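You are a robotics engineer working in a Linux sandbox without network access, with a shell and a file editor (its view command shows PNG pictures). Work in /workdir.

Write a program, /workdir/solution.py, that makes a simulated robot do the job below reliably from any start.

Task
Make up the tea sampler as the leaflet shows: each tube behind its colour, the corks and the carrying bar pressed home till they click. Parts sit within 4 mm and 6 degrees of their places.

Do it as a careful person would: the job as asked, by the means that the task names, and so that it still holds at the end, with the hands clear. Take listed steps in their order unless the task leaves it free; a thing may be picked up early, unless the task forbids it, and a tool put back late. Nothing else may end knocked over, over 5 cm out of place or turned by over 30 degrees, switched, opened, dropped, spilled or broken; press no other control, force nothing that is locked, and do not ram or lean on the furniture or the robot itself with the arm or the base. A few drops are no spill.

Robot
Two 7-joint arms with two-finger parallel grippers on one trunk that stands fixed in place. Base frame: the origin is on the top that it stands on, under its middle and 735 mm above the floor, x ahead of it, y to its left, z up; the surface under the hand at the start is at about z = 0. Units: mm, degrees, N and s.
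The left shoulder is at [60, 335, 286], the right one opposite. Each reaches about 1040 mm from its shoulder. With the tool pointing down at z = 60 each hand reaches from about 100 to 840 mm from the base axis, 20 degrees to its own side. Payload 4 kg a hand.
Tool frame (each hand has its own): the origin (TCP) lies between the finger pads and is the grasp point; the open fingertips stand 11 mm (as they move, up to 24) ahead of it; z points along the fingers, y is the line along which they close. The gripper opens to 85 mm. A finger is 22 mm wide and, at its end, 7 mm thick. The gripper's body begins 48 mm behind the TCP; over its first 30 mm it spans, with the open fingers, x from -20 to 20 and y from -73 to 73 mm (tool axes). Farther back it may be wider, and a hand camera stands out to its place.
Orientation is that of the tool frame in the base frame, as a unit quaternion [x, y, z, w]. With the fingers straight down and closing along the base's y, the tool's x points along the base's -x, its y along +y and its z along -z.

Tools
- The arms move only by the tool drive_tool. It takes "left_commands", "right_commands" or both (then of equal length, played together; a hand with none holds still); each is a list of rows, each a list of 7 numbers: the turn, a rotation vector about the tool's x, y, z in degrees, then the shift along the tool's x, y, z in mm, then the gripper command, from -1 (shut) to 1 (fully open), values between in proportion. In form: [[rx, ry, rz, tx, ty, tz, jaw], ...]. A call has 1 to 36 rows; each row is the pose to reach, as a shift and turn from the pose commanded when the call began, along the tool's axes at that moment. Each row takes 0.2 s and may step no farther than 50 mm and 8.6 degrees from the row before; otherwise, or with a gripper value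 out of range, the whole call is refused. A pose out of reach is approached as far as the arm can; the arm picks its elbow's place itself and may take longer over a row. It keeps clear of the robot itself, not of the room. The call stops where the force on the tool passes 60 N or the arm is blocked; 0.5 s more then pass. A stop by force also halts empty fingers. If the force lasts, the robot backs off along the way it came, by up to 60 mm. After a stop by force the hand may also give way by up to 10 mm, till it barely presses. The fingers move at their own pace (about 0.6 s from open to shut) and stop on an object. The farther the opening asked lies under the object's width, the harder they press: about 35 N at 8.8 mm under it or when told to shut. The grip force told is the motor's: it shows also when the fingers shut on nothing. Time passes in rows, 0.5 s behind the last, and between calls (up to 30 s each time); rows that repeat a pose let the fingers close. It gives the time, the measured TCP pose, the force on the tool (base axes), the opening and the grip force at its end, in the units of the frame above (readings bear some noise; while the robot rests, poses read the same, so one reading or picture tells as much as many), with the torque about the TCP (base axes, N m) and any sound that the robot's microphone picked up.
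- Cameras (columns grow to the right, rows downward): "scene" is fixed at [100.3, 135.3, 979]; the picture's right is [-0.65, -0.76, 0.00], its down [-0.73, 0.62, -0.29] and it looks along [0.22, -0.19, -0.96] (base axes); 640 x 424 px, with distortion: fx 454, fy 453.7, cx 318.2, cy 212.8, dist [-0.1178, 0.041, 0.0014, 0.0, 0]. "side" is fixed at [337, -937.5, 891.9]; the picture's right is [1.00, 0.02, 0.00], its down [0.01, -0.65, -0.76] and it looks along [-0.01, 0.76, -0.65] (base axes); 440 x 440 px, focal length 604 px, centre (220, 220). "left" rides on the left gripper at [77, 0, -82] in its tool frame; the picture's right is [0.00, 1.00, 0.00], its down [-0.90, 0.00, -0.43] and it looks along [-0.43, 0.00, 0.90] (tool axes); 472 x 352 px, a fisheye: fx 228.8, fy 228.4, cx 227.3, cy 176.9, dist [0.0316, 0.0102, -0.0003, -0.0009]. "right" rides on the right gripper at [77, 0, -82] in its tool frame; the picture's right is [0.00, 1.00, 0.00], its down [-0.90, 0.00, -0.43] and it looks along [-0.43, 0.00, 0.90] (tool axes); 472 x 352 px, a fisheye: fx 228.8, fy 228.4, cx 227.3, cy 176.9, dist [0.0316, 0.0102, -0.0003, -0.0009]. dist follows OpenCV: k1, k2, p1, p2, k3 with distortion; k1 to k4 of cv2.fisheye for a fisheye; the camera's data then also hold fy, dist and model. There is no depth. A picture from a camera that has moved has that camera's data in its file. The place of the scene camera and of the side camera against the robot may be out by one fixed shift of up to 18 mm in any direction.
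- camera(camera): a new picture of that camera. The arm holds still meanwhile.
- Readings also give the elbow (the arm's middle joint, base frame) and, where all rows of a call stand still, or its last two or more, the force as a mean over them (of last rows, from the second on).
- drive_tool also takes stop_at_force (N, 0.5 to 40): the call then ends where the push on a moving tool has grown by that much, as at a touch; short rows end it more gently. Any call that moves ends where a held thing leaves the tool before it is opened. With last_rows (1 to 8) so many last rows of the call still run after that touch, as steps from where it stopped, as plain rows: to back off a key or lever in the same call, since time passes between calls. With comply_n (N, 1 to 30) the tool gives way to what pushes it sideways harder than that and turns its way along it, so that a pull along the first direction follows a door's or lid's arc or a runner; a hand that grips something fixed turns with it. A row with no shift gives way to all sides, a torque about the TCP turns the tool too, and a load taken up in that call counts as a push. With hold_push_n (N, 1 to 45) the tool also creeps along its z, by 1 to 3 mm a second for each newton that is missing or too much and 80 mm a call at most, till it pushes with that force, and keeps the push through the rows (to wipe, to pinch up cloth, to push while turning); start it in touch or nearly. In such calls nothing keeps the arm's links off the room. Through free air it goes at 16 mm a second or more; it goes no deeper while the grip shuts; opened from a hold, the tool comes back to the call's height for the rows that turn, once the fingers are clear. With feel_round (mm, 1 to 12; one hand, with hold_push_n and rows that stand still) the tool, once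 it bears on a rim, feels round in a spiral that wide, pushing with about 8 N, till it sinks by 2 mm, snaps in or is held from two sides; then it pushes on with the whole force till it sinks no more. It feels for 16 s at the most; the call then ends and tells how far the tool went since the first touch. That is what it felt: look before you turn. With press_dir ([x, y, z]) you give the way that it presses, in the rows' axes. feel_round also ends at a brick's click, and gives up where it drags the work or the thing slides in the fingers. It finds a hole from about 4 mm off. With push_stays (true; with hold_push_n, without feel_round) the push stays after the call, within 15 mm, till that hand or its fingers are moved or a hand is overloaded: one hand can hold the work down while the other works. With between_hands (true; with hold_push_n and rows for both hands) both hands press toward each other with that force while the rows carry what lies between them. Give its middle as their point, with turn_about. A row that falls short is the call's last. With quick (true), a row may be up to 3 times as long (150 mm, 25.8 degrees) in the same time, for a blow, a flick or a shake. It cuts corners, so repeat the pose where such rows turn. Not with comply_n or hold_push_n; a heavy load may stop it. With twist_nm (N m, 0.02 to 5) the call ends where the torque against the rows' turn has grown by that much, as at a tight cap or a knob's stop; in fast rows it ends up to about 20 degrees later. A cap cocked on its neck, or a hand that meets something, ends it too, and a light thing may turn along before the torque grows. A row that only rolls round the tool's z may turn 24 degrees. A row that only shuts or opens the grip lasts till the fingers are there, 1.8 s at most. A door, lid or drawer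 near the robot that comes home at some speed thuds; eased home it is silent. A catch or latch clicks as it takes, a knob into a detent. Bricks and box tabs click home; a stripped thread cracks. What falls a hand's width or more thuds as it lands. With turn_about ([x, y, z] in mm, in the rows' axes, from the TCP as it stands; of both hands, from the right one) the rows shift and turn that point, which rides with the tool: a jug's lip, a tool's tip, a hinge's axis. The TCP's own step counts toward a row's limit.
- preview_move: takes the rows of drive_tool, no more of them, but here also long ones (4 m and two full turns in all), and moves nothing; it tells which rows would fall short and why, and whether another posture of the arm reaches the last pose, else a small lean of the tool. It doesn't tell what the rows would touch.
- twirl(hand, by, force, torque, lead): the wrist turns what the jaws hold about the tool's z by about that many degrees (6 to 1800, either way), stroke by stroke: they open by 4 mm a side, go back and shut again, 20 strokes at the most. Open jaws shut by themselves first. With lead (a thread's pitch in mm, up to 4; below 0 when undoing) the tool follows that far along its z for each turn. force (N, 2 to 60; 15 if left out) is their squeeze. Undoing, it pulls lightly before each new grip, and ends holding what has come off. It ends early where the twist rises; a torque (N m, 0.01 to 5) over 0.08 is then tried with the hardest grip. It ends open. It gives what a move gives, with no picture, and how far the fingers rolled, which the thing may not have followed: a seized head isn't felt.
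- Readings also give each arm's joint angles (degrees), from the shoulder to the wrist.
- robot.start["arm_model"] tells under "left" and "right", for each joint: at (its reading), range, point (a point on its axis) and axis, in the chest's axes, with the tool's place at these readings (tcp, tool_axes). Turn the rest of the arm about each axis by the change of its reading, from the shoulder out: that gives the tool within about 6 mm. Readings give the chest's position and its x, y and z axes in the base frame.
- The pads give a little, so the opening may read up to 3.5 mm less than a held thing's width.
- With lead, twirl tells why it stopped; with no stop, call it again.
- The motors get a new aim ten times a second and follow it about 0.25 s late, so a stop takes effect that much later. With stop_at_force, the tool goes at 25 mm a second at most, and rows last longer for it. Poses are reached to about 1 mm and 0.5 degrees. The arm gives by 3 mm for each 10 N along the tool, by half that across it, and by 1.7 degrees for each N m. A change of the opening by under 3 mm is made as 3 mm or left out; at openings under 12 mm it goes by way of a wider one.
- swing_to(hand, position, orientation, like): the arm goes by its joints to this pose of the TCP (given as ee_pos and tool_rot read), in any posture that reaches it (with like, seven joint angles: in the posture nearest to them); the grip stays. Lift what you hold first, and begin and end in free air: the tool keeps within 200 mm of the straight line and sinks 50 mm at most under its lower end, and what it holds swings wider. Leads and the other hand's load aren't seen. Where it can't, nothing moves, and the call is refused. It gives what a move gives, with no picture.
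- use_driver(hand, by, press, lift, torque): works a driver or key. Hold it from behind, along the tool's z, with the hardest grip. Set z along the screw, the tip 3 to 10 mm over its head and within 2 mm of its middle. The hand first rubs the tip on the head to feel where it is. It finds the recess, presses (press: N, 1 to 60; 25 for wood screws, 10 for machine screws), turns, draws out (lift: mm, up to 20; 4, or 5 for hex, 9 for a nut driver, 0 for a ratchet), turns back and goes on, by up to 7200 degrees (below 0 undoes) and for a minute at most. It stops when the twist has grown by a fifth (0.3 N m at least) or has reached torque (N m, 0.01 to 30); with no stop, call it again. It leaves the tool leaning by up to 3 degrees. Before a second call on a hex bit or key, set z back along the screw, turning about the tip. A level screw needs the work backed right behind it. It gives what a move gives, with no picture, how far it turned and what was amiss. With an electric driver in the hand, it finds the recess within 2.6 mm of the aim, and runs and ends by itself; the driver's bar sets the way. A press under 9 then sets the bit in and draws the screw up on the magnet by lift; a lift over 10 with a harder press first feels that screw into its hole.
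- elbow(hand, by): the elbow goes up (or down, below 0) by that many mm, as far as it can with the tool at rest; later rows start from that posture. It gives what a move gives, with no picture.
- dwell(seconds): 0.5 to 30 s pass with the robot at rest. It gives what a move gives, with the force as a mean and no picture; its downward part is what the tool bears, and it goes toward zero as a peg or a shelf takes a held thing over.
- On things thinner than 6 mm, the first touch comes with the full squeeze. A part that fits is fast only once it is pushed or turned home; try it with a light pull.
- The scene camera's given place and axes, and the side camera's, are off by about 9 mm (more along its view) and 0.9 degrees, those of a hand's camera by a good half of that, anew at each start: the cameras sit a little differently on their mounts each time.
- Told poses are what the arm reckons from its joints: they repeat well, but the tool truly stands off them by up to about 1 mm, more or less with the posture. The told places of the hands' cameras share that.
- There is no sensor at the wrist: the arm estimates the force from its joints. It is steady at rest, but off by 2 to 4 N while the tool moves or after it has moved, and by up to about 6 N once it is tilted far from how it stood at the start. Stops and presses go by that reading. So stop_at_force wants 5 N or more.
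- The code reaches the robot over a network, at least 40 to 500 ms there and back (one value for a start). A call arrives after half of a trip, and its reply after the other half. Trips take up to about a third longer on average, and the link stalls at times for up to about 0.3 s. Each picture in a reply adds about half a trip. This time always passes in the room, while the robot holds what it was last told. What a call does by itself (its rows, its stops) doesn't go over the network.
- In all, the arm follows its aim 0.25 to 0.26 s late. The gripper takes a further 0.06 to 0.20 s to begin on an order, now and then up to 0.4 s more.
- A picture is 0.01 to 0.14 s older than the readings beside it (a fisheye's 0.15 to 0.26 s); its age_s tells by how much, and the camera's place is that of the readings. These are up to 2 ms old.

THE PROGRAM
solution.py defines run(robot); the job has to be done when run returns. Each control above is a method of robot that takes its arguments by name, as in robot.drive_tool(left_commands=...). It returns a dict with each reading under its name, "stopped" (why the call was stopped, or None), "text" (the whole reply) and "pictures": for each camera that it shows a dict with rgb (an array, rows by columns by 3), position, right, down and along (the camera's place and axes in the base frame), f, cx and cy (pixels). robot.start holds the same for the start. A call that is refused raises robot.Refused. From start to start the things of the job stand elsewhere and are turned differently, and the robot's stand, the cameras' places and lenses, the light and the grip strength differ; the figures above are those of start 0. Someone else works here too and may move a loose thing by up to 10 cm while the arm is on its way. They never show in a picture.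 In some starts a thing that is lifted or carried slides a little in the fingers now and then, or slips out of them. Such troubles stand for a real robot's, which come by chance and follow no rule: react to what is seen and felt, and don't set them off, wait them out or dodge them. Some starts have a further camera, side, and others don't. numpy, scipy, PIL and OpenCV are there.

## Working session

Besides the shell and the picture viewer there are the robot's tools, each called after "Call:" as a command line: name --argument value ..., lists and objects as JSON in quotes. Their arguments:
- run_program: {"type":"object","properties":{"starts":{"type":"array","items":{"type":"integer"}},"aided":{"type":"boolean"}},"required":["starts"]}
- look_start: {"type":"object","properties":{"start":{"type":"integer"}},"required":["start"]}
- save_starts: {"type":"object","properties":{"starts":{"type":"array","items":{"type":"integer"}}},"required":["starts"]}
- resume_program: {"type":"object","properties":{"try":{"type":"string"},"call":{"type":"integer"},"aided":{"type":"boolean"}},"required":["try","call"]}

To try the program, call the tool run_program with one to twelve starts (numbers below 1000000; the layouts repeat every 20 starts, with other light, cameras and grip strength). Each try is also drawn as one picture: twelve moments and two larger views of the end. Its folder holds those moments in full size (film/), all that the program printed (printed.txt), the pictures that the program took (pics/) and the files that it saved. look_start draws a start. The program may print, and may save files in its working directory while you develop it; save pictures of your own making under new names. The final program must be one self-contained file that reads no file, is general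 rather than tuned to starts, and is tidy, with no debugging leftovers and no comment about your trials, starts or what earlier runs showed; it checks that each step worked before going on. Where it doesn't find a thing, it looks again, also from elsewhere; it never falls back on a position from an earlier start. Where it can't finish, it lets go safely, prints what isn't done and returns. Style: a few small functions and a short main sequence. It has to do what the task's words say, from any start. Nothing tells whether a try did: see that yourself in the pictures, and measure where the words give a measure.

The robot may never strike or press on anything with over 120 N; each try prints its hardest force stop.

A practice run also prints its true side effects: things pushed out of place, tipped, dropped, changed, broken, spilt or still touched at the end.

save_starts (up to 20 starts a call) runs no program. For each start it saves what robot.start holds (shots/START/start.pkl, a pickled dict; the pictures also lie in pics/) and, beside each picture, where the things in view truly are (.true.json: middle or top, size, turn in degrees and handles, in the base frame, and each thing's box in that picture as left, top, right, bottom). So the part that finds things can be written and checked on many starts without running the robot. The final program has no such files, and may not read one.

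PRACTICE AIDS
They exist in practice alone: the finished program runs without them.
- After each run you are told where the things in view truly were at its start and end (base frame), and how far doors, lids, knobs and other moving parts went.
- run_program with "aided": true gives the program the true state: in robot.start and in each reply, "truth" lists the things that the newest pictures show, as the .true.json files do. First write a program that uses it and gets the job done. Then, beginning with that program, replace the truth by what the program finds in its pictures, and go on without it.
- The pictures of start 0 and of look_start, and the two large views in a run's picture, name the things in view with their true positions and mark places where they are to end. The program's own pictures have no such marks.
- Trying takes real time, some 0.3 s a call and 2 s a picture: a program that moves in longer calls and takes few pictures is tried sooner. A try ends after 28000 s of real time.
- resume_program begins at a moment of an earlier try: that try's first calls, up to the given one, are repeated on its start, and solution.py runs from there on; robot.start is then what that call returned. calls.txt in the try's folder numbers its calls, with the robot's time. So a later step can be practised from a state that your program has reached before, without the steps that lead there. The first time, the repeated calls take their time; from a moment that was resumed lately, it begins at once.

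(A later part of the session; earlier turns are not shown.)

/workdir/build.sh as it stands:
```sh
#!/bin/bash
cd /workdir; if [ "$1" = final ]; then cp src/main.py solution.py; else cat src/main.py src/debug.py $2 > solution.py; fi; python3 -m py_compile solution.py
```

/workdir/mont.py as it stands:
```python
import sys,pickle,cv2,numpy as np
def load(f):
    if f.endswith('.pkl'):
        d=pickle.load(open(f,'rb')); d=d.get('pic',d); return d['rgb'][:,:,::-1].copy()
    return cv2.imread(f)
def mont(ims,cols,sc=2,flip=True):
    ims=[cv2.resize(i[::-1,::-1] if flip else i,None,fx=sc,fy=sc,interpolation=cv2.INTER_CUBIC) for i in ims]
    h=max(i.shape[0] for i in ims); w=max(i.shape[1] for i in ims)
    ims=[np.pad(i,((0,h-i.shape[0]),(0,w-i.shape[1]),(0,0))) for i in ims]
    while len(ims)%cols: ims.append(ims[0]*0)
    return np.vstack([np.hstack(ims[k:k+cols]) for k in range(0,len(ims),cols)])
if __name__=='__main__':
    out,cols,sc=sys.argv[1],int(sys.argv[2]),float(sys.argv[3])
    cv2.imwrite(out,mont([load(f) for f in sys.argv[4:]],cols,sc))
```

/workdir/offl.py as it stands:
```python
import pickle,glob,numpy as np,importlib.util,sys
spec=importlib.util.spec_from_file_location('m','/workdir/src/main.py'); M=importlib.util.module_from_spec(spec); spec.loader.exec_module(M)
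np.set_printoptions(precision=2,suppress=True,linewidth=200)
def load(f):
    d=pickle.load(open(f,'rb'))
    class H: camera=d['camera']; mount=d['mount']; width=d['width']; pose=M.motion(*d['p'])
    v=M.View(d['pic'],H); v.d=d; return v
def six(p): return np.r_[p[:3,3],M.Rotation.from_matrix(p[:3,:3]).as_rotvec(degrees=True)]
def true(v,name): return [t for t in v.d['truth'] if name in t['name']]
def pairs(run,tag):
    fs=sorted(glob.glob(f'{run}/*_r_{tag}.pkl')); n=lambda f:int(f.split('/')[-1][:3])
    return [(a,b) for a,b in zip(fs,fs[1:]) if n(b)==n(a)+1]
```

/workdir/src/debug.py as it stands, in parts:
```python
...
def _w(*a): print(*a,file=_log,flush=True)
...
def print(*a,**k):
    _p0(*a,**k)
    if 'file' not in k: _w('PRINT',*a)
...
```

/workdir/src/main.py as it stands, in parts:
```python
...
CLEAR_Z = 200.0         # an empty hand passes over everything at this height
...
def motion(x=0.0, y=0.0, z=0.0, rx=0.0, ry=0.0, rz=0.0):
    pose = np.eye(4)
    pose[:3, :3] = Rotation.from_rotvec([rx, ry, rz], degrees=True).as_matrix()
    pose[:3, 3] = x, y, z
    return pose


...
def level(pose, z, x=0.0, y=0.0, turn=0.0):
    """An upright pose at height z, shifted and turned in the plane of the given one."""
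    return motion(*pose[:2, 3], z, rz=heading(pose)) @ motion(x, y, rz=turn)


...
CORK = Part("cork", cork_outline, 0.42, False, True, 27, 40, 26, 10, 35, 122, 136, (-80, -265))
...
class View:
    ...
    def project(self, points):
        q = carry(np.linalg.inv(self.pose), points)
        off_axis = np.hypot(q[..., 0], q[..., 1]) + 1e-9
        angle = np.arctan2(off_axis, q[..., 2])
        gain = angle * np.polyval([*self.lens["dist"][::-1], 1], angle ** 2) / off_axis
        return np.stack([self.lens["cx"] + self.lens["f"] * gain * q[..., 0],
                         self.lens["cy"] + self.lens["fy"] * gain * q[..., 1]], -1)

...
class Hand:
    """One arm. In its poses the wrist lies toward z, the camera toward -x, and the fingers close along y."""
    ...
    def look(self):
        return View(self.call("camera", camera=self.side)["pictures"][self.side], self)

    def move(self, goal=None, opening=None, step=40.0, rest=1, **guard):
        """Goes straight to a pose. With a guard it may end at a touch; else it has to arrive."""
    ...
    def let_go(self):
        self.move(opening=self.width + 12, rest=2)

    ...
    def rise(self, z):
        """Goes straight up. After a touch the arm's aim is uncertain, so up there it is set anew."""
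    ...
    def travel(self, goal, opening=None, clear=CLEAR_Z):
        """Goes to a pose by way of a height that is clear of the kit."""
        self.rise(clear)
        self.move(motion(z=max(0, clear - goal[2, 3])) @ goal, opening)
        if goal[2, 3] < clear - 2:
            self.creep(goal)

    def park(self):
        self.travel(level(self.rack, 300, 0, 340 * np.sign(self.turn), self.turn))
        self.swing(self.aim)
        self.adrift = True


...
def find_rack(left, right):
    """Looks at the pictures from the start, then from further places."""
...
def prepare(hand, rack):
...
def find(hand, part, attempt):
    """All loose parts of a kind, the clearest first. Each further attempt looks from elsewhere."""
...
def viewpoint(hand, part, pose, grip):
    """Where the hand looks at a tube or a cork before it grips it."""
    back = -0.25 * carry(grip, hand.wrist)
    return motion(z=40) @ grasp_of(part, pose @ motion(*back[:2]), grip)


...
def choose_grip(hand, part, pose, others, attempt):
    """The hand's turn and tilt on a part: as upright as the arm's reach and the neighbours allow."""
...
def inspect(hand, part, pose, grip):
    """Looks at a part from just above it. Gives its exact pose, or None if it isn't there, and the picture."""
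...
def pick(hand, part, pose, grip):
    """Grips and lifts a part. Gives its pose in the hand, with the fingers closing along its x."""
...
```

View /workdir/v/a.png

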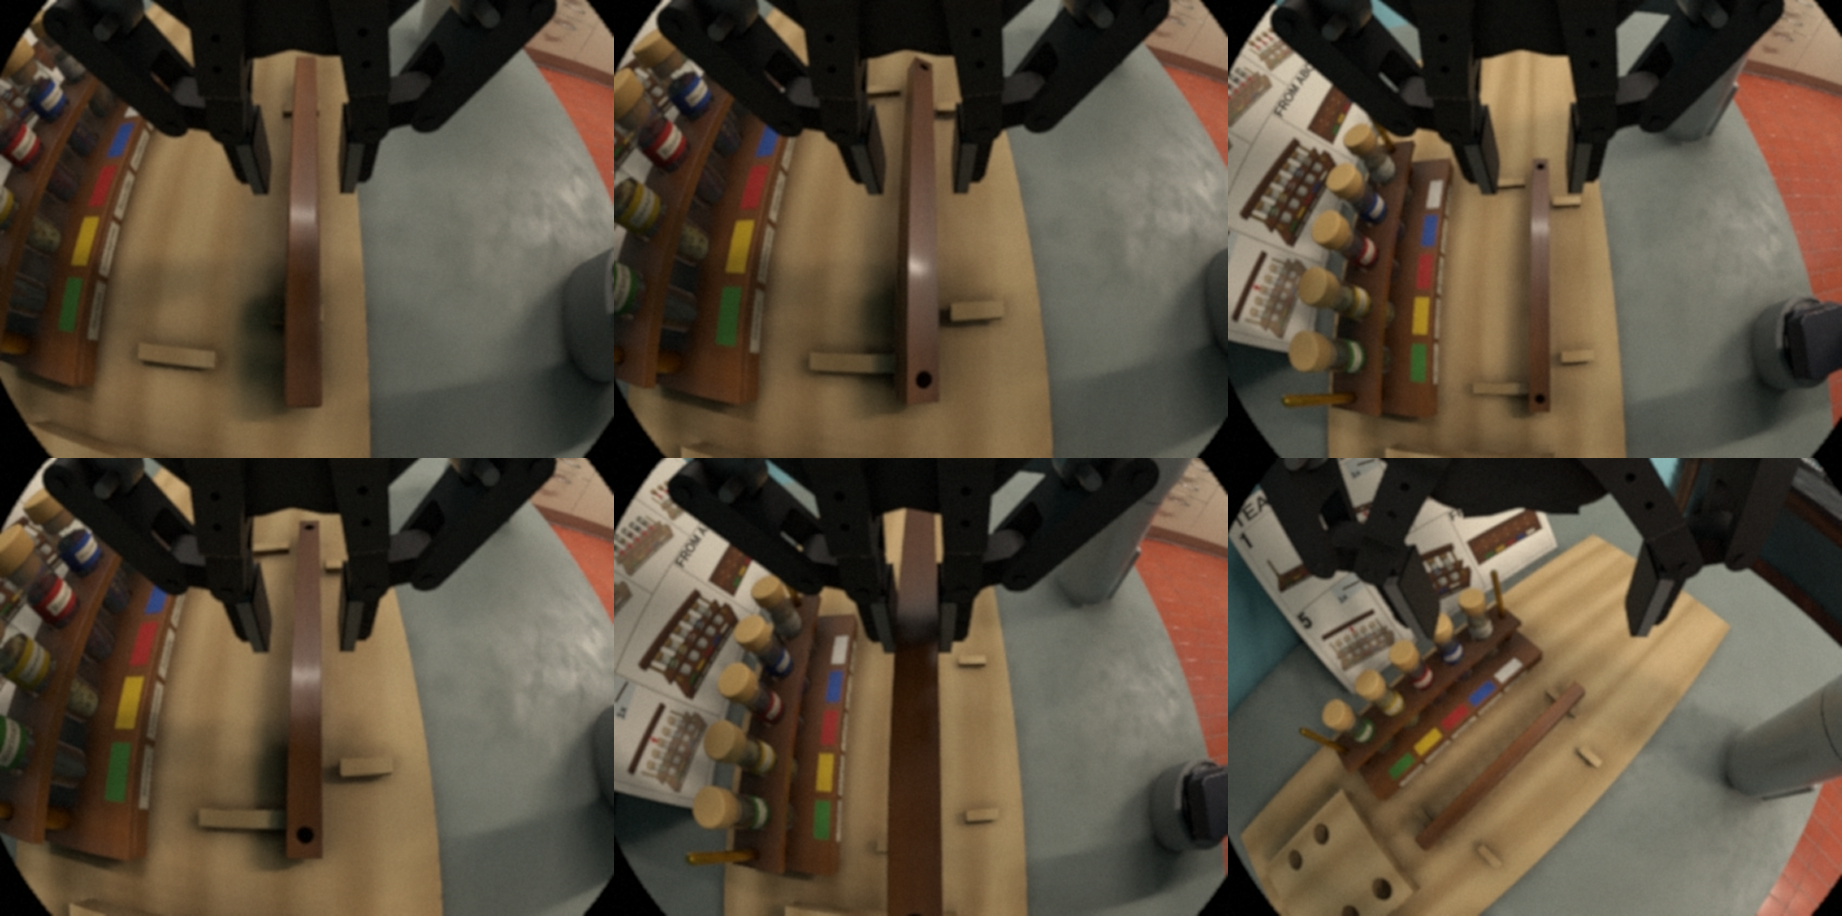

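```bash
cd /workdir && python3 - <<'E'
from offl import *
v=load('runs/027_start119/073_r_inspect.pkl')
for t in v.d['truth']: print({k:t[k] for k in t if k not in('box',)})
import json
for t in json.load(open(glob.glob('shots/0/pics/*scene.true.json')[0])) if isinstance(json.load(open(glob.glob('shots/0/pics/*scene.true.json')[0])),list) else [json.load(open(glob.glob('shots/0/pics/*scene.true.json')[0]))]:
    if 'bar' in str(t)[:40] : print(t)
E
python3 mont.py v/a.png 3 1.3 runs/027_start119/07[12]_r*.pkl runs/027_start119/073_r*.pkl runs/021_start40/016_r*.pkl runs/021_start44/017_r*.pkl runs/021_start48/017_r*.pkl
```

```text
{'name': 'hole plate', 'centre': [421.0, -54.0, 71.0], 'size': [260.0, 44.0, 8.0], 'yaw': -90.0, 'tilt': 0, 'foot_top_z': [67.0, 75.0]}
{'name': 'green tea tube', 'centre': [420.0, 31.0, 75.0], 'size': [25.0, 25.0, 95.0], 'yaw': -90.0, 'tilt': 0, 'foot_top_z': [27.0, 122.0]}
{'name': 'yellow tea tube', 'centre': [421.0, -12.0, 75.0], 'size': [25.0, 25.0, 95.0], 'yaw': -81.0, 'tilt': 0, 'foot_top_z': [27.0, 122.0]}
{'name': 'red tea tube', 'centre': [421.0, -54.0, 75.0], 'size': [25.0, 25.0, 95.0], 'yaw': -90.0, 'tilt': 0, 'foot_top_z': [27.0, 122.0]}
{'name': 'blue tea tube', 'centre': [421.0, -97.0, 75.0], 'size': [25.0, 25.0, 95.0], 'yaw': -90.0, 'tilt': 0, 'foot_top_z': [27.0, 122.0]}
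{'name': 'white tea tube', 'centre': [422.0, -140.0, 75.0], 'size': [25.0, 25.0, 95.0], 'yaw': -90.0, 'tilt': 0, 'foot_top_z': [27.0, 122.0]}
{'name': 'cork', 'centre': [421.0, -97.0, 123.0], 'size': [27.0, 27.0, 26.0], 'yaw': 61.0, 'tilt': 0, 'foot_top_z': [110.0, 136.0]}
{'name': 'cork', 'centre': [381.0, -241.0, 22.0], 'size': [27.0, 27.0, 26.0], 'yaw': -55.0, 'tilt': 180, 'foot_top_z': [9.0, 35.0]}
{'name': 'cork', 'centre': [421.0, -12.0, 123.0], 'size': [27.0, 27.0, 26.0], 'yaw': -119.0, 'tilt': 0, 'foot_top_z': [110.0, 136.0]}
{'name': 'cork', 'centre': [422.0, -140.0, 123.0], 'size': [27.0, 27.0, 26.0], 'yaw': -90.0, 'tilt': 0, 'foot_top_z': [110.0, 136.0]}
{'name': 'cork', 'centre': [421.0, -54.0, 123.0], 'size': [27.0, 27.0, 26.0], 'yaw': -60.0, 'tilt': 0, 'foot_top_z': [110.0, 136.0]}
{'name': 'carrying bar', 'centre': [241.0, -54.0, 26.0], 'size': [260.0, 18.0, 17.0], 'yaw': -90.0, 'tilt': 0, 'foot_top_z': [17.0, 34.0]}
{'name': 'sampler rack', 'centre': [414.0, -54.0, 79.0], 'size': [270.0, 85.0, 140.0], 'yaw': -90.0, 'tilt': 0, 'foot_top_z': [9.0, 149.0]}
{'name': 'sampler leaflet', 'centre': [626.0, -198.0, 133.0], 'size': [420.0, 193.0, 265.0], 'yaw': -89.0, 'tilt': 0, 'foot_top_z': [0.0, 265.0]}
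{'name': 'sampler work board', 'centre': [351.0, -54.0, 16.0], 'size': [800.0, 300.0, 31.0], 'yaw': -90.0, 'tilt': 0, 'foot_top_z': [0.0, 31.0]}
```

View /workdir/v/a.png

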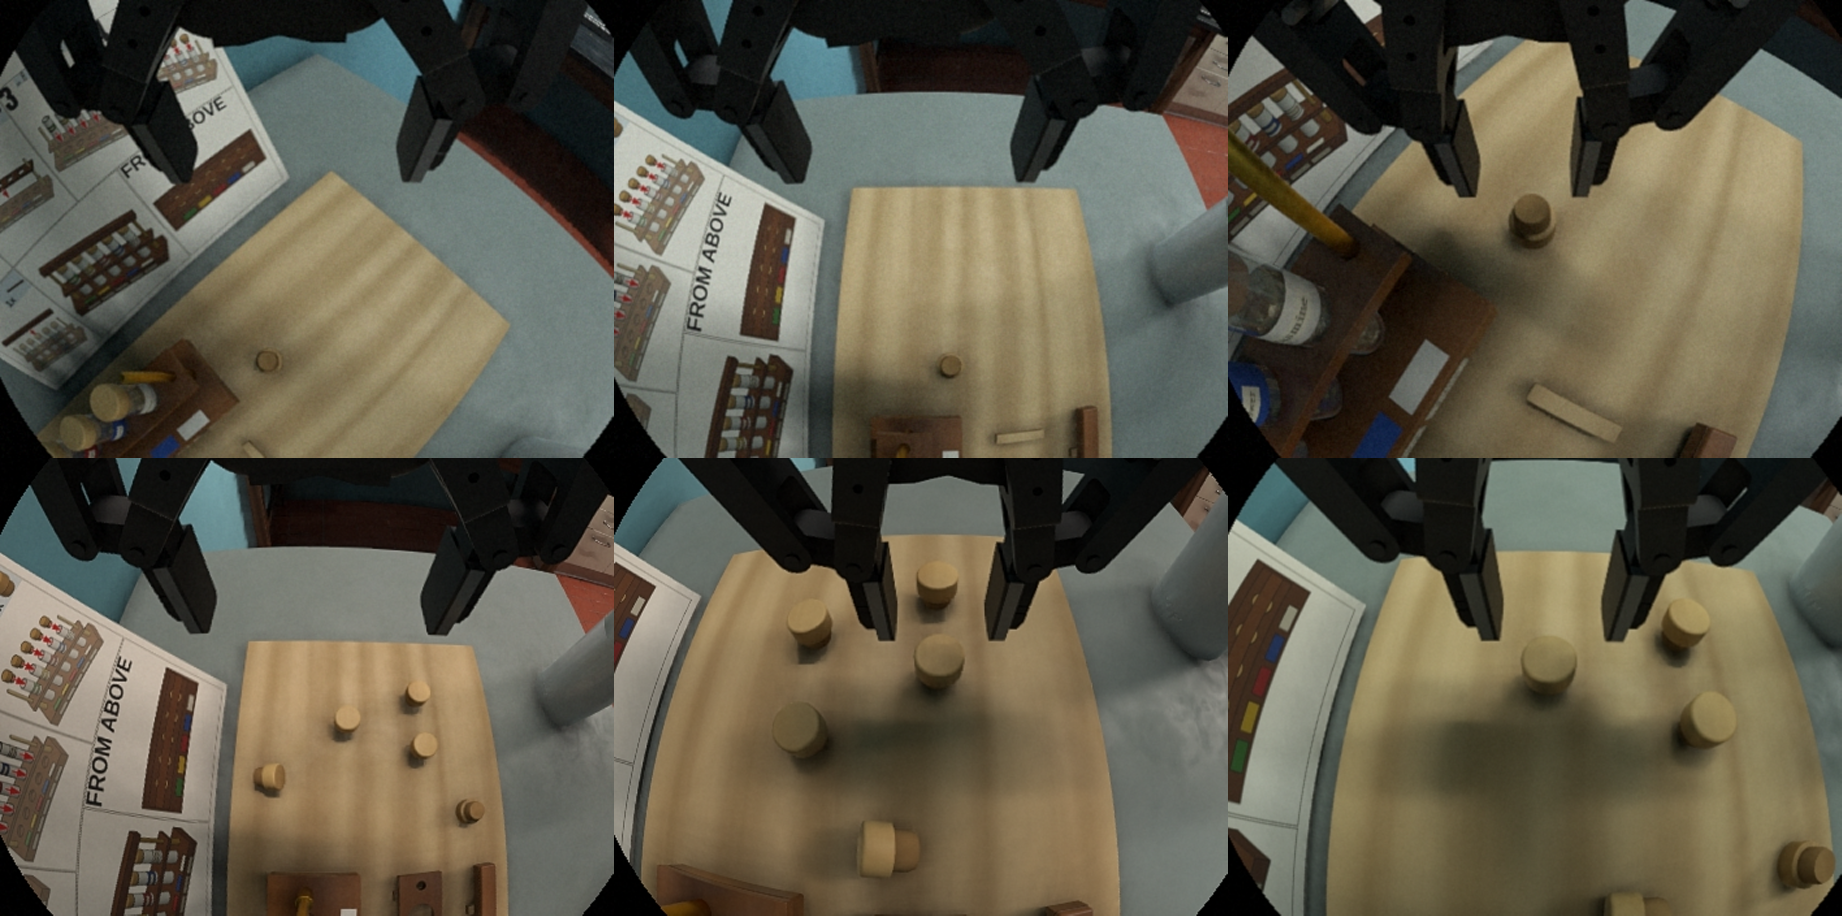

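```bash
cd /workdir && cat > x2.py <<'E'


import random as _rd
def run(robot):
    _pk.dump(dict(robot.start),open('start.pkl','wb'))
    left, right = Hand(robot, "left", 90), Hand(robot, "right", -90)
    _rd.seed(int(robot.start['pictures']['right']['rgb'].sum()))
    left.rise(360); right.rise(360)
    left.rack = right.rack = find_rack(left, right); left.park(); prepare(right,right.rack)
    hand=right
    found=find(hand,CORK,0)[:5]
    for guess in found[:4]:
        try:
            grip=choose_grip(hand,CORK,guess,[o for o in found if o is not guess],0)
            pose,view=inspect(hand,CORK,guess,grip)
            if pose is None: continue
            held=pick(hand,CORK,pose,grip)
            hand.rise(150)
            at=level(hand.rack,_rd.uniform(90,190),_rd.uniform(-150,10),_rd.uniform(-330,-190),_rd.uniform(-130,-50))@motion(ry=_rd.uniform(0,35))
            hand.move(at); hand.let_go(); hand.adrift=True; hand.rise(250)
        except Setback as e: _w('RES',e)
    for a in range(3): find(hand,CORK,a)
    T=[t for t in robot.camera(camera='right')['truth']+robot.camera(camera='scene')['truth'] if t['name']=='cork']
    T=list({tuple(t['centre']):t for t in T}.values())
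    _w('RES',[(t['centre'],t['tilt']) for t in T])
    for t in T:
        if t['centre'][2]<0 or t['centre'][2]>30: continue
        for a in range(2):
            try:
                guess=motion(t['centre'][0]+_rd.uniform(-6,6),t['centre'][1]+_rd.uniform(-6,6),35)
                grip=choose_grip(hand,CORK,guess,[],a*2)
                close(hand,guess,grip)
            except Setback as e: _w('RES',e)
def close(hand,guess,grip):
    hand.travel(viewpoint(hand,CORK,guess,grip),40,clear=100 if hand.aim[2,3]<100 and np.linalg.norm(hand.aim[:2,3]-guess[:2,3])<30 else CLEAR_Z); hand.look()
E
./build.sh dev x2.py
```

```text
(no output)
```

Call:
run_program --starts '[200,201,202,203,204,205,206,208,210,211]' --aided true

```text
start 200: the program ran to its end; ended at 199 s after 128 calls; force stops 0; side effects: none; picture: runs/029_start200/film.png
truly, at the start (base frame, mm): hole plate middle [311.0, -4.0, 21.0], turned -90.0 degrees; green tea tube middle [291.0, 196.0, 57.0], turned -90.0 degrees; yellow tea tube middle [291.0, 316.0, 57.0], turned -90.0 degrees; red tea tube middle [391.0, 226.0, 57.0], turned -90.0 degrees; blue tea tube middle [291.0, 256.0, 57.0], turned -90.0 degrees; white tea tube middle [391.0, 286.0, 57.0], turned -90.0 degrees; cork middle [297.0, -191.0, 22.0], turned 29.0 degrees; cork middle [301.0, -264.0, 22.0], turned -90.0 degrees; cork middle [301.0, -324.0, 22.0], turned -90.0 degrees; cork middle [381.0, -234.0, 22.0], turned -90.0 degrees; cork middle [381.0, -294.0, 22.0], turned -90.0 degrees; carrying bar middle [241.0, -4.0, 26.0], turned -90.0 degrees; sampler leaflet middle [614.0, -133.0, 133.0], turned -90.0 degrees; sampler rack middle [413.0, -4.0, 79.0], turned -90.0 degrees; sampler work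 board middle [351.0, -4.0, 16.0], turned -90.0 degrees
truly, at the end (base frame, mm): hole plate middle [311.0, -4.0, 21.0], turned -90.0 degrees; green tea tube middle [291.0, 196.0, 57.0], turned -90.0 degrees; yellow tea tube middle [291.0, 316.0, 57.0], turned -90.0 degrees; red tea tube middle [391.0, 226.0, 57.0], turned -90.0 degrees; blue tea tube middle [291.0, 256.0, 57.0], turned -90.0 degrees; white tea tube middle [391.0, 286.0, 57.0], turned -90.0 degrees; cork middle [428.0, -262.0, 22.0], turned -101.0 degrees; cork middle [404.0, -336.0, 23.0], turned 169.0 degrees; cork middle [301.0, -324.0, 22.0], turned -90.0 degrees; cork middle [364.0, -235.0, 22.0], turned 71.0 degrees; cork middle [272.0, -270.0, 23.0], turned 148.0 degrees; carrying bar middle [241.0, -4.0, 26.0], turned -90.0 degrees; sampler rack middle [413.0, -4.0, 79.0], turned -90.0 degrees; sampler work board middle [351.0, -4.0, 16.0], turned -90.0 degrees; sampler leaflet middle [614.0, -133.0, 133.0], turned -90.0 degrees

start 201: the program ran to its end; ended at 258 s after 127 calls; force stops 0; side effects: none; picture: runs/029_start201/film.png
truly, at the start (base frame, mm): hole plate middle [317.0, 30.0, 21.0], turned -82.0 degrees; green tea tube middle [291.0, 246.0, 57.0], turned -90.0 degrees; yellow tea tube middle [291.0, 366.0, 57.0], turned -90.0 degrees; red tea tube middle [391.0, 276.0, 57.0], turned -90.0 degrees; blue tea tube middle [291.0, 306.0, 57.0], turned -90.0 degrees; white tea tube middle [391.0, 336.0, 57.0], turned -90.0 degrees; cork middle [315.0, -146.0, 22.0], turned -95.0 degrees; cork middle [301.0, -214.0, 22.0], turned -90.0 degrees; cork middle [301.0, -274.0, 22.0], turned -90.0 degrees; cork middle [381.0, -184.0, 22.0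], turned -90.0 degrees; cork middle [381.0, -244.0, 22.0], turned -90.0 degrees; carrying bar middle [241.0, 46.0, 26.0], turned -90.0 degrees; sampler leaflet middle [627.0, -57.0, 133.0], turned -90.0 degrees; sampler rack middle [414.0, 46.0, 79.0], turned -90.0 degrees; sampler work board middle [351.0, 46.0, 16.0], turned -90.0 degrees
truly, at the end (base frame, mm): hole plate middle [317.0, 30.0, 21.0], turned -82.0 degrees; green tea tube middle [291.0, 246.0, 57.0], turned -90.0 degrees; yellow tea tube middle [291.0, 366.0, 57.0], turned -90.0 degrees; red tea tube middle [391.0, 276.0, 57.0], turned -90.0 degrees; blue tea tube middle [291.0, 306.0, 57.0], turned -90.0 degrees; white tea tube middle [391.0, 336.0, 57.0], turned -90.0 degrees; cork middle [115.0, -215.0, 13.0], turned 68.0 degrees; cork middle [303.0, -238.0, 22.0], turned -111.0 degrees; cork middle [301.0, -274.0, 22.0], turned -90.0 degrees; cork middle [401.0, -162.0, 22.0], turned 37.0 degrees; cork middle [292.0, -105.0, 22.0], turned 111.0 degrees; carrying bar middle [241.0, 46.0, 26.0], turned -90.0 degrees; sampler rack middle [414.0, 46.0, 79.0], turned -90.0 degrees; sampler work board middle [351.0, 46.0, 16.0], turned -90.0 degrees; sampler leaflet middle [627.0, -57.0, 133.0], turned -90.0 degrees

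start 202: the program ran to its end; ended at 214 s after 120 calls; force stops 0; side effects: none; picture: runs/029_start202/film.png
truly, at the start (base frame, mm): hole plate middle [289.0, -1.0, 21.0], turned 91.0 degrees; green tea tube middle [291.0, 196.0, 57.0], turned -90.0 degrees; yellow tea tube middle [291.0, 316.0, 57.0], turned -90.0 degrees; red tea tube middle [391.0, 226.0, 57.0], turned -90.0 degrees; blue tea tube middle [291.0, 256.0, 57.0], turned -90.0 degrees; white tea tube middle [391.0, 286.0, 57.0], turned -90.0 degrees; cork middle [301.0, -204.0, 22.0], turned -90.0 degrees; cork middle [301.0, -264.0, 22.0], turned -90.0 degrees; cork middle [295.0, -309.0, 22.0], turned 176.0 degrees; cork middle [381.0, -234.0, 22.0], turned -90.0 degrees; cork middle [381.0, -294.0, 22.0], turned -90.0 degrees; carrying bar middle [241.0, -4.0, 26.0], turned -90.0 degrees; sampler rack middle [413.0, -4.0, 79.0], turned -90.0 degrees; sampler work board middle [351.0, -4.0, 16.0], turned -90.0 degrees; sampler leaflet middle [617.0, -142.0, 133.0], turned -90.0 degrees
truly, at the end (base frame, mm): hole plate middle [289.0, -1.0, 21.0], turned 91.0 degrees; green tea tube middle [291.0, 196.0, 57.0], turned -90.0 degrees; yellow tea tube middle [291.0, 316.0, 57.0], turned -90.0 degrees; red tea tube middle [391.0, 226.0, 57.0], turned -90.0 degrees; blue tea tube middle [291.0, 256.0, 57.0], turned -90.0 degrees; white tea tube middle [391.0, 286.0, 57.0], turned -90.0 degrees; cork middle [431.0, -316.0, 23.0], turned 147.0 degrees; cork middle [427.0, -186.0, 22.0], turned 75.0 degrees; cork middle [295.0, -309.0, 22.0], turned 176.0 degrees; cork middle [474.0, -235.0, 22.0], turned -81.0 degrees; cork middle [303.0, -156.0, 22.0],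 turned 62.0 degrees; carrying bar middle [241.0, -4.0, 26.0], turned -90.0 degrees; sampler rack middle [413.0, -4.0, 79.0], turned -90.0 degrees; sampler work board middle [351.0, -4.0, 16.0], turned -90.0 degrees; sampler leaflet middle [617.0, -142.0, 133.0], turned -90.0 degrees

start 203: the program ran to its end; ended at 183 s after 117 calls; force stops 0; side effects: none; picture: runs/029_start203/film.png
truly, at the start (base frame, mm): hole plate middle [308.0, 21.0, 21.0], turned -98.0 degrees; green tea tube middle [291.0, 196.0, 57.0], turned -90.0 degrees; yellow tea tube middle [291.0, 316.0, 57.0], turned -90.0 degrees; red tea tube middle [391.0, 226.0, 57.0], turned -90.0 degrees; blue tea tube middle [291.0, 256.0, 57.0], turned -90.0 degrees; white tea tube middle [391.0, 286.0, 57.0], turned -90.0 degrees; cork middle [319.0, -193.0, 22.0], turned -76.0 degrees; cork middle [315.0, -255.0, 22.0], turned 52.0 degrees; cork middle [301.0, -324.0, 22.0], turned -90.0 degrees; cork middle [381.0, -234.0, 22.0], turned -90.0 degrees; cork middle [381.0, -294.0, 22.0], turned -90.0 degrees; carrying bar middle [241.0, -4.0, 26.0], turned -90.0 degrees; sampler leaflet middle [620.0, -163.0, 133.0], turned -89.0 degrees; sampler rack middle [413.0, -4.0, 79.0], turned -90.0 degrees; sampler work board middle [351.0, -4.0, 16.0], turned -90.0 degrees
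truly, at the end (base frame, mm): hole plate middle [308.0, 21.0, 21.0], turned -98.0 degrees; green tea tube middle [291.0, 196.0, 57.0], turned -90.0 degrees; yellow tea tube middle [291.0, 316.0, 57.0], turned -90.0 degrees; red tea tube middle [391.0, 226.0, 57.0], turned -90.0 degrees; blue tea tube middle [291.0, 256.0, 57.0], turned -90.0 degrees; white tea tube middle [391.0, 286.0, 57.0], turned -90.0 degrees; cork middle [257.0, -167.0, 22.0], turned -74.0 degrees; cork middle [382.0, -201.0, 22.0], turned -149.0 degrees; cork middle [301.0, -324.0, 22.0], turned -90.0 degrees; cork middle [414.0, -174.0, 22.0], turned 31.0 degrees; cork middle [294.0, -239.0, 22.0], turned -92.0 degrees; carrying bar middle [241.0, -4.0, 26.0], turned -90.0 degrees; sampler rack middle [413.0, -4.0, 79.0], turned -90.0 degrees; sampler work board middle [351.0, -4.0, 16.0], turned -90.0 degrees; sampler leaflet middle [620.0, -163.0, 133.0], turned -89.0 degrees

start 204: the program ran to its end; ended at 225 s after 124 calls; force stops 0; side effects: none; picture: runs/029_start204/film.png
truly, at the start (base frame, mm): hole plate middle [311.0, -4.0, 21.0], turned -90.0 degrees; green tea tube middle [291.0, 196.0, 57.0], turned -90.0 degrees; yellow tea tube middle [291.0, 316.0, 57.0], turned -90.0 degrees; red tea tube middle [391.0, 226.0, 57.0], turned -90.0 degrees; blue tea tube middle [291.0, 256.0, 57.0], turned -90.0 degrees; white tea tube middle [391.0, 286.0, 57.0], turned -90.0 degrees; cork middle [305.0, -213.0, 22.0], turned 85.0 degrees; cork middle [301.0, -264.0, 22.0], turned -90.0 degrees; cork middle [301.0, -324.0, 22.0], turned -90.0 degrees; cork middle [376.0, -223.0, 22.0], turned 115.0 degrees; cork middle [381.0, -294.0, 22.0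], turned -90.0 degrees; carrying bar middle [241.0, -4.0, 26.0], turned -90.0 degrees; sampler rack middle [413.0, -4.0, 79.0], turned -90.0 degrees; sampler work board middle [351.0, -4.0, 16.0], turned -90.0 degrees; sampler leaflet middle [615.0, -144.0, 133.0], turned -90.0 degrees
truly, at the end (base frame, mm): hole plate middle [311.0, -4.0, 21.0], turned -90.0 degrees; green tea tube middle [291.0, 196.0, 57.0], turned -90.0 degrees; yellow tea tube middle [291.0, 316.0, 57.0], turned -90.0 degrees; red tea tube middle [391.0, 226.0, 57.0], turned -90.0 degrees; blue tea tube middle [291.0, 256.0, 57.0], turned -90.0 degrees; white tea tube middle [391.0, 286.0, 57.0], turned -90.0 degrees; cork middle [381.0, -249.0, 22.0], turned 53.0 degrees; cork middle [403.0, -180.0, 22.0], turned 164.0 degrees; cork middle [301.0, -324.0, 22.0], turned -90.0 degrees; cork middle [341.0, -154.0, 22.0], turned 135.0 degrees; cork middle [323.0, -224.0, 22.0], turned -78.0 degrees; carrying bar middle [241.0, -4.0, 26.0], turned -90.0 degrees; sampler rack middle [398.0, -12.0, 79.0], turned -92.0 degrees; sampler work board middle [351.0, -4.0, 16.0], turned -90.0 degrees; sampler leaflet middle [615.0, -144.0, 133.0], turned -90.0 degrees

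start 205: the program ran to its end; ended at 190 s after 123 calls; force stops 0; side effects: none; picture: runs/029_start205/film.png
truly, at the start (base frame, mm): hole plate middle [330.0, 9.0, 18.0], turned -89.0 degrees; green tea tube middle [291.0, 246.0, 57.0], turned -90.0 degrees; yellow tea tube middle [291.0, 366.0, 57.0], turned -90.0 degrees; red tea tube middle [391.0, 276.0, 57.0], turned -90.0 degrees; blue tea tube middle [291.0, 306.0, 57.0], turned -90.0 degrees; white tea tube middle [391.0, 336.0, 57.0], turned -90.0 degrees; cork middle [292.0, -160.0, 22.0], turned 127.0 degrees; cork middle [301.0, -214.0, 22.0], turned -90.0 degrees; cork middle [283.0, -269.0, 22.0], turned 51.0 degrees; cork middle [381.0, -184.0, 22.0], turned -90.0 degrees; cork middle [381.0, -244.0, 22.0], turned -90.0 degrees; carrying bar middle [241.0, 46.0, 26.0], turned -90.0 degrees; sampler leaflet middle [623.0, -84.0, 133.0], turned -89.0 degrees; sampler rack middle [414.0, 46.0, 79.0], turned -90.0 degrees; sampler work board middle [351.0, 46.0, 16.0], turned -90.0 degrees
truly, at the end (base frame, mm): hole plate middle [330.0, 9.0, 18.0], turned -89.0 degrees; green tea tube middle [291.0, 246.0, 57.0], turned -90.0 degrees; yellow tea tube middle [291.0, 366.0, 57.0], turned -90.0 degrees; red tea tube middle [391.0, 276.0, 57.0], turned -90.0 degrees; blue tea tube middle [291.0, 306.0, 57.0], turned -90.0 degrees; white tea tube middle [391.0, 336.0, 57.0], turned -90.0 degrees; cork middle [347.0, -235.0, 22.0], turned 164.0 degrees; cork middle [369.0, -198.0, 22.0], turned 60.0 degrees; cork middle [283.0, -269.0, 22.0], turned 51.0 degrees; cork middle [434.0, -160.0, 22.0], turned 135.0 degrees; cork middle [381.0, -244.0, 22.0], turned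 -90.0 degrees; carrying bar middle [241.0, 46.0, 26.0], turned -90.0 degrees; sampler leaflet middle [623.0, -84.0, 133.0], turned -89.0 degrees; sampler rack middle [414.0, 46.0, 79.0], turned -90.0 degrees; sampler work board middle [351.0, 46.0, 16.0], turned -90.0 degrees

start 206: the program ran to its end; ended at 254 s after 128 calls; force stops 0; side effects: none; picture: runs/029_start206/film.png
truly, at the start (base frame, mm): hole plate middle [311.0, -54.0, 21.0], turned -90.0 degrees; green tea tube middle [291.0, 146.0, 57.0], turned -90.0 degrees; yellow tea tube middle [291.0, 266.0, 57.0], turned -90.0 degrees; red tea tube middle [391.0, 176.0, 57.0], turned -90.0 degrees; blue tea tube middle [291.0, 206.0, 57.0], turned -90.0 degrees; white tea tube middle [391.0, 236.0, 57.0], turned -90.0 degrees; cork middle [301.0, -254.0, 22.0], turned -90.0 degrees; cork middle [316.0, -316.0, 22.0], turned -94.0 degrees; cork middle [301.0, -374.0, 22.0], turned -90.0 degrees; cork middle [378.0, -295.0, 22.0], turned 24.0 degrees; cork middle [381.0, -344.0, 22.0], turned -90.0 degrees; carrying bar middle [241.0, -54.0, 26.0], turned -90.0 degrees; sampler leaflet middle [622.0, -205.0, 133.0], turned -91.0 degrees; sampler rack middle [413.0, -54.0, 79.0], turned -90.0 degrees; sampler work board middle [351.0, -54.0, 16.0], turned -90.0 degrees
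truly, at the end (base frame, mm): hole plate middle [311.0, -54.0, 21.0], turned -90.0 degrees; green tea tube middle [291.0, 146.0, 57.0], turned -90.0 degrees; yellow tea tube middle [291.0, 266.0, 57.0], turned -90.0 degrees; red tea tube middle [391.0, 176.0, 57.0], turned -90.0 degrees; blue tea tube middle [291.0, 206.0, 57.0], turned -90.0 degrees; white tea tube middle [391.0, 236.0, 57.0], turned -90.0 degrees; cork middle [236.0, -468.0, 13.0], turned -86.0 degrees; cork middle [439.0, -350.0, 23.0], turned -76.0 degrees; cork middle [296.0, -383.0, 22.0], turned -95.0 degrees; cork middle [405.0, -233.0, 22.0], turned -83.0 degrees; cork middle [305.0, -259.0, 22.0], turned 45.0 degrees; carrying bar middle [241.0, -54.0, 26.0], turned -90.0 degrees; sampler rack middle [413.0, -54.0, 79.0], turned -90.0 degrees; sampler work board middle [351.0, -54.0, 16.0], turned -90.0 degrees; sampler leaflet middle [622.0, -205.0, 133.0], turned -91.0 degrees

start 208: the program ran to its end; ended at 203 s after 123 calls; force stops 0; side effects: none; picture: runs/029_start208/film.png
truly, at the start (base frame, mm): hole plate middle [261.0, 63.0, 21.0], turned 99.0 degrees; green tea tube middle [241.0, 246.0, 57.0], turned -90.0 degrees; yellow tea tube middle [241.0, 366.0, 57.0], turned -90.0 degrees; red tea tube middle [341.0, 276.0, 57.0], turned -90.0 degrees; blue tea tube middle [241.0, 306.0, 57.0], turned -90.0 degrees; white tea tube middle [341.0, 336.0, 57.0], turned -90.0 degrees; cork middle [251.0, -154.0, 22.0], turned -90.0 degrees; cork middle [251.0, -214.0, 22.0], turned -90.0 degrees; cork middle [251.0, -274.0, 22.0], turned -90.0 degrees; cork middle [331.0, -184.0, 22.0], turned -90.0 degrees; cork middle [331.0, -244.0,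 22.0], turned -90.0 degrees; carrying bar middle [191.0, 46.0, 26.0], turned -90.0 degrees; sampler leaflet middle [567.0, -100.0, 133.0], turned -91.0 degrees; sampler rack middle [364.0, 46.0, 79.0], turned -90.0 degrees; sampler work board middle [301.0, 46.0, 16.0], turned -90.0 degrees
truly, at the end (base frame, mm): hole plate middle [261.0, 63.0, 21.0], turned 99.0 degrees; green tea tube middle [241.0, 246.0, 57.0], turned -90.0 degrees; yellow tea tube middle [241.0, 366.0, 57.0], turned -90.0 degrees; red tea tube middle [341.0, 276.0, 57.0], turned -90.0 degrees; blue tea tube middle [241.0, 306.0, 57.0], turned -90.0 degrees; white tea tube middle [341.0, 336.0, 57.0], turned -90.0 degrees; cork middle [236.0, -102.0, 22.0], turned 93.0 degrees; cork middle [156.0, -123.0, 22.0], turned -96.0 degrees; cork middle [251.0, -274.0, 22.0], turned -90.0 degrees; cork middle [323.0, -104.0, 22.0], turned -74.0 degrees; cork middle [383.0, -115.0, 22.0], turned 42.0 degrees; carrying bar middle [191.0, 46.0, 26.0], turned -90.0 degrees; sampler leaflet middle [567.0, -100.0, 133.0], turned -91.0 degrees; sampler rack middle [362.0, 54.0, 79.0], turned -91.0 degrees; sampler work board middle [301.0, 46.0, 16.0], turned -90.0 degrees

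start 210: the program ran to its end; ended at 244 s after 116 calls; force stops 0; side effects: cork on the floor; picture: runs/029_start210/film.png
truly, at the start (base frame, mm): hole plate middle [311.0, -104.0, 21.0], turned -90.0 degrees; green tea tube middle [291.0, 96.0, 57.0], turned -90.0 degrees; yellow tea tube middle [291.0, 216.0, 57.0], turned -90.0 degrees; red tea tube middle [391.0, 126.0, 57.0], turned -90.0 degrees; blue tea tube middle [291.0, 156.0, 57.0], turned -90.0 degrees; white tea tube middle [391.0, 186.0, 57.0], turned -90.0 degrees; cork middle [301.0, -304.0, 22.0], turned -90.0 degrees; cork middle [301.0, -364.0, 22.0], turned -90.0 degrees; cork middle [301.0, -424.0, 22.0], turned -90.0 degrees; cork middle [381.0, -334.0, 22.0], turned -90.0 degrees; cork middle [381.0, -394.0, 22.0], turned -90.0 degrees; carrying bar middle [241.0, -104.0, 26.0], turned -90.0 degrees; sampler rack middle [414.0, -104.0, 79.0], turned -90.0 degrees; sampler work board middle [351.0, -104.0, 16.0], turned -90.0 degrees; sampler leaflet middle [626.0, -222.0, 133.0], turned -91.0 degrees
truly, at the end (base frame, mm): hole plate middle [311.0, -104.0, 21.0], turned -90.0 degrees; green tea tube middle [291.0, 96.0, 57.0], turned -90.0 degrees; yellow tea tube middle [291.0, 216.0, 57.0], turned -90.0 degrees; red tea tube middle [391.0, 126.0, 57.0], turned -90.0 degrees; blue tea tube middle [291.0, 156.0, 57.0], turned -90.0 degrees; white tea tube middle [391.0, 186.0, 57.0], turned -90.0 degrees; cork middle [385.0, -294.0, 22.0], turned -93.0 degrees; cork middle [-882.0, -1176.0, -722.0], turned 27.0 degrees; cork middle [301.0, -424.0, 22.0], turned -90.0 degrees; cork middle [345.0, -327.0, 22.0], turned -100.0 degrees; cork middle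 [307.0, -318.0, 22.0], turned -139.0 degrees; carrying bar middle [241.0, -104.0, 26.0], turned -90.0 degrees; sampler rack middle [413.0, -104.0, 79.0], turned -90.0 degrees; sampler work board middle [351.0, -104.0, 16.0], turned -90.0 degrees; sampler leaflet middle [626.0, -222.0, 133.0], turned -91.0 degrees

start 211: the program ran to its end; ended at 238 s after 128 calls; force stops 0; side effects: none; picture: runs/029_start211/film.png
truly, at the start (base frame, mm): hole plate middle [263.0, 13.0, 21.0], turned -92.0 degrees; green tea tube middle [241.0, 196.0, 57.0], turned -90.0 degrees; yellow tea tube middle [241.0, 316.0, 57.0], turned -90.0 degrees; red tea tube middle [341.0, 226.0, 57.0], turned -90.0 degrees; blue tea tube middle [241.0, 256.0, 57.0], turned -90.0 degrees; white tea tube middle [341.0, 286.0, 57.0], turned -90.0 degrees; cork middle [236.0, -194.0, 22.0], turned -42.0 degrees; cork middle [251.0, -264.0, 22.0], turned -90.0 degrees; cork middle [251.0, -324.0, 22.0], turned -90.0 degrees; cork middle [331.0, -234.0, 22.0], turned -90.0 degrees; cork middle [331.0, -294.0, 22.0], turned -90.0 degrees; carrying bar middle [191.0, -4.0, 26.0], turned -90.0 degrees; sampler leaflet middle [574.0, -116.0, 133.0], turned -92.0 degrees; sampler rack middle [363.0, -4.0, 79.0], turned -90.0 degrees; sampler work board middle [301.0, -4.0, 16.0], turned -90.0 degrees
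truly, at the end (base frame, mm): hole plate middle [263.0, 13.0, 21.0], turned -92.0 degrees; green tea tube middle [241.0, 196.0, 57.0], turned -90.0 degrees; yellow tea tube middle [241.0, 316.0, 57.0], turned -90.0 degrees; red tea tube middle [341.0, 226.0, 57.0], turned -90.0 degrees; blue tea tube middle [241.0, 256.0, 57.0], turned -90.0 degrees; white tea tube middle [341.0, 286.0, 57.0], turned -90.0 degrees; cork middle [335.0, -340.0, 22.0], turned -114.0 degrees; cork middle [258.0, -206.0, 22.0], turned -130.0 degrees; cork middle [251.0, -324.0, 22.0], turned -90.0 degrees; cork middle [287.0, -183.0, 22.0], turned 112.0 degrees; cork middle [346.0, -281.0, 22.0], turned 9.0 degrees; carrying bar middle [191.0, -4.0, 26.0], turned -90.0 degrees; sampler leaflet middle [574.0, -116.0, 133.0], turned -92.0 degrees; sampler rack middle [363.0, -4.0, 79.0], turned -90.0 degrees; sampler work board middle [301.0, -4.0, 16.0], turned -90.0 degrees
```

```bash
cd /workdir && grep -h RES runs/029*/log.txt | cut -c1-260; grep -E "touch|passed" runs/029*/log.txt | cut -c1-220; grep -A14 "RES \[" runs/029_start204/log.txt | cut -c1-200;  grep -A14 "RES \[" runs/029_start208/log.txt | cut -c1-200
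```

```text
RES [([428.0, -262.0, 22.0], 180), ([404.0, -336.0, 23.0], 94), ([301.0, -324.0, 22.0], 0), ([364.0, -235.0, 22.0], 180), ([272.0, -270.0, 23.0], 94)]
RES [([115.0, -215.0, 13.0], 71), ([303.0, -238.0, 22.0], 71), ([301.0, -274.0, 22.0], 0), ([401.0, -162.0, 22.0], 180), ([292.0, -105.0, 22.0], 180)]
RES the right arm fell short
RES something is in the hand's way
RES [([431.0, -316.0, 23.0], 94), ([427.0, -186.0, 22.0], 180), ([295.0, -309.0, 22.0], 0), ([474.0, -235.0, 22.0], 0), ([303.0, -156.0, 22.0], 180)]
RES [([257.0, -167.0, 22.0], 0), ([382.0, -201.0, 22.0], 180), ([301.0, -324.0, 22.0], 0), ([414.0, -174.0, 22.0], 180), ([294.0, -239.0, 22.0], 0)]
RES the fingers missed it
RES [([381.0, -249.0, 22.0], 0), ([403.0, -180.0, 22.0], 180), ([301.0, -324.0, 22.0], 0), ([350.0, -138.0, 23.0], 94), ([323.0, -224.0, 22.0], 0)]
RES the fingers didn't get down to it
RES [([347.0, -235.0, 22.0], 0), ([369.0, -198.0, 22.0], 180), ([283.0, -269.0, 22.0], 0), ([434.0, -160.0, 22.0], 180), ([381.0, -244.0, 22.0], 0)]
RES [([236.0, -468.0, 13.0], 71), ([439.0, -350.0, 23.0], 94), ([296.0, -383.0, 22.0], 0), ([405.0, -233.0, 22.0], 180), ([305.0, -259.0, 22.0], 180)]
RES the right arm fell short
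RES [([236.0, -102.0, 22.0], 180), ([156.0, -123.0, 22.0], 180), ([251.0, -274.0, 22.0], 0), ([323.0, -104.0, 22.0], 0), ([383.0, -115.0, 22.0], 180)]
RES [([385.0, -294.0, 22.0], 0), ([-882.0, -1176.0, -722.0], 71), ([301.0, -424.0, 22.0], 0), ([345.0, -327.0, 22.0], 0), ([307.0, -318.0, 22.0], 84)]
RES [([335.0, -340.0, 22.0], 71), ([258.0, -206.0, 22.0], 0), ([251.0, -324.0, 22.0], 0), ([287.0, -183.0, 22.0], 180), ([346.0, -281.0, 22.0], 180)]
runs/029_start205/log.txt:#68 107.2 r pick  {'stop_at_force': 8} [380.1, -244.2, 57.3] F [-0.3, -0.3, 2.8] w 39.2 0.1 el [ 267 -315  652] j 6 30 -12 127 13 24 62 ['stopped in row 6 (right hand): touch']
RES [([381.0, -249.0, 22.0], 0), ([403.0, -180.0, 22.0], 180), ([301.0, -324.0, 22.0], 0), ([350.0, -138.0, 23.0], 94), ([323.0, -224.0, 22.0], 0)]
    choose_grip turn -90 tilt -0 reach 340
#84 147.1 r close   [379.4, -248.7, 200.0] F [0.6, 1.7, 0.7] w 40.4 0.1 el [ 148 -351  697] j -10 13 -28 116 7 53 68 
#85 152.7 r close  {'stop_at_force': 12} [379.4, -249.0, 84.6] F [-0.3, 0.6, 0.0] w 40.4 0.1 el [ 246 -344  663] j -2 26 -21 126 18 31 58 
#86 PIC 021_r_close
    choose_grip turn -60 tilt -0 reach 337
#87 154.3 r close   [380.0, -248.8, 100.2] F [0.5, 0.6, 0.4] w 40.4 0.1 el [ 232 -347  670] j -4 24 -23 124 17 34 59 
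#88 156.2 r close   [376.5, -253.0, 100.0] F [0.4, -0.8, 0.2] w 40.4 0.0 el [ 236 -369  666] j -10 26 -31 125 23 35 82 
#89 157.8 r close  {'stop_at_force': 12} [376.7, -252.3, 84.6] F [1.7, -0.5, 0.1] w 40.4 0.1 el [ 250 -365  660] j -8 28 -29 126 26 32 80 
#90 PIC 022_r_close
    choose_grip turn -150 tilt -0 reach 382
#91 160.0 r close   [376.4, -252.2, 200.3] F [0.2, 0.2, 0.7] w 40.4 0.1 el [ 151 -369  695] j -20 14 -40 116 11 54 94 
#92 163.6 r close   [399.4, -179.7, 200.0] F [1.3, 0.6, 0.8] w 40.4 0.1 el [ 183 -320  688] j 7 17 -21 109 8 55 -2 
#93 169.2 r close  {'stop_at_force': 12} [399.4, -180.0, 84.9] F [0.2, -0.1, 2.1] w 40.4 0.1 el [ 263 -294  653] j 12 30 -16 118 14 35 -8 
#94 PIC 023_r_close
RES [([236.0, -102.0, 22.0], 180), ([156.0, -123.0, 22.0], 180), ([251.0, -274.0, 22.0], 0), ([323.0, -104.0, 22.0], 0), ([383.0, -115.0, 22.0], 180)]
    choose_grip turn -90 tilt -0 reach 303
#83 132.4 r close   [238.5, -102.1, 200.0] F [-1.3, -1.3, -1.2] w 39.6 0.0 el [ 112 -315  703] j 23 8 -32 122 5 52 32 
#84 137.8 r close  {'stop_at_force': 12} [238.8, -102.8, 84.7] F [0.7, -1.0, -0.5] w 39.6 0.1 el [ 203 -244  672] j 33 24 -24 132 20 28 17 
#85 PIC 020_r_close
    choose_grip turn -60 tilt -0 reach 300
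#86 139.0 r close   [238.7, -101.8, 100.0] F [0.3, -0.4, -1.8] w 39.6 0.1 el [ 192 -257  679] j 31 21 -26 131 18 31 19 
#87 140.7 r close   [238.8, -106.5, 100.1] F [-0.3, -1.0, -1.3] w 39.6 0.1 el [ 207 -271  676] j 24 23 -34 132 24 32 42 
#88 142.1 r close  {'stop_at_force': 12} [238.6, -106.8, 85.0] F [-0.6, -0.5, -0.4] w 39.6 0.1 el [ 218 -258  669] j 27 25 -31 133 27 28 40 
#89 PIC 021_r_close
    choose_grip turn -0 tilt 5 reach 252
#90 143.7 r close   [238.8, -107.0, 200.1] F [1.9, 0.6, -0.6] w 39.6 0.0 el [ 120 -326  702] j 11 9 -45 122 8 52 60 
#91 146.3 r close   [146.6, -126.0, 200.1] F [0.3, -1.2, -0.6] w 39.6 0.0 el [  56 -338  707] j 5 0 -54 129 -5 54 124 
#92 151.7 r close  {'stop_at_force': 12} [146.1, -125.3, 84.7] F [0.6, 1.1, 0.8] w 39.6 0.1 el [ 201 -259  676] j 29 22 -39 141 23 25 92 
#93 PIC 022_r_close
```

```bash
cd /workdir && python3 - <<'E'
from offl import *
for run in ('runs/029_start204','runs/029_start208'):
    print(run,[(f.split('/')[-1][:3],t['centre'][:2]) for f in sorted(glob.glob(run+'/*close.pkl')) for t in true(load(f),'rack')])
import cv2
from mont import mont
ims=[]
for f in sorted(glob.glob('runs/029*/*close.pkl')):
    v=load(f); T=true(v,'cork')
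    if not T: continue
    t=min(T,key=lambda t:np.linalg.norm(np.array(t['centre'][:2])-v.hand[:2,3]))
    if t['tilt']==0 and np.random.rand()<0.8: continue
    c=v.project(np.array(t['centre'],float)).round().astype(int)
    im=np.pad(v.lens['rgb'][:,:,::-1],((50,50),(50,50),(0,0)))[c[1]+5:c[1]+95,c[0]+5:c[0]+95][::-1,::-1]
    im=cv2.resize(im,None,fx=2,fy=2,interpolation=cv2.INTER_CUBIC); cv2.putText(im,f"{f[14:17]} {f[18:21]} {t['tilt']}",(3,15),0,0.5,(0,0,255),1)
    ims.append(im)
cv2.imwrite('v/a.png',mont(ims,10,1,False))
E
```

```text
runs/029_start204 [('021', [413.0, -4.0]), ('022', [413.0, -4.0]), ('023', [413.0, -4.0]), ('024', [393.0, -1.0]), ('025', [401.0, -2.0]), ('026', [401.0, -2.0]), ('027', [401.0, -2.0]), ('028', [398.0, -12.0]), ('029', [398.0, -12.0]), ('030', [398.0, -12.0])]
runs/029_start208 [('020', [364.0, 46.0]), ('021', [364.0, 46.0]), ('022', [364.0, 46.0]), ('023', [364.0, 46.0]), ('024', [364.0, 46.0]), ('025', [364.0, 46.0]), ('026', [364.0, 46.0]), ('027', [362.0, 54.0]), ('028', [362.0, 54.0]), ('029', [362.0, 54.0])]
```

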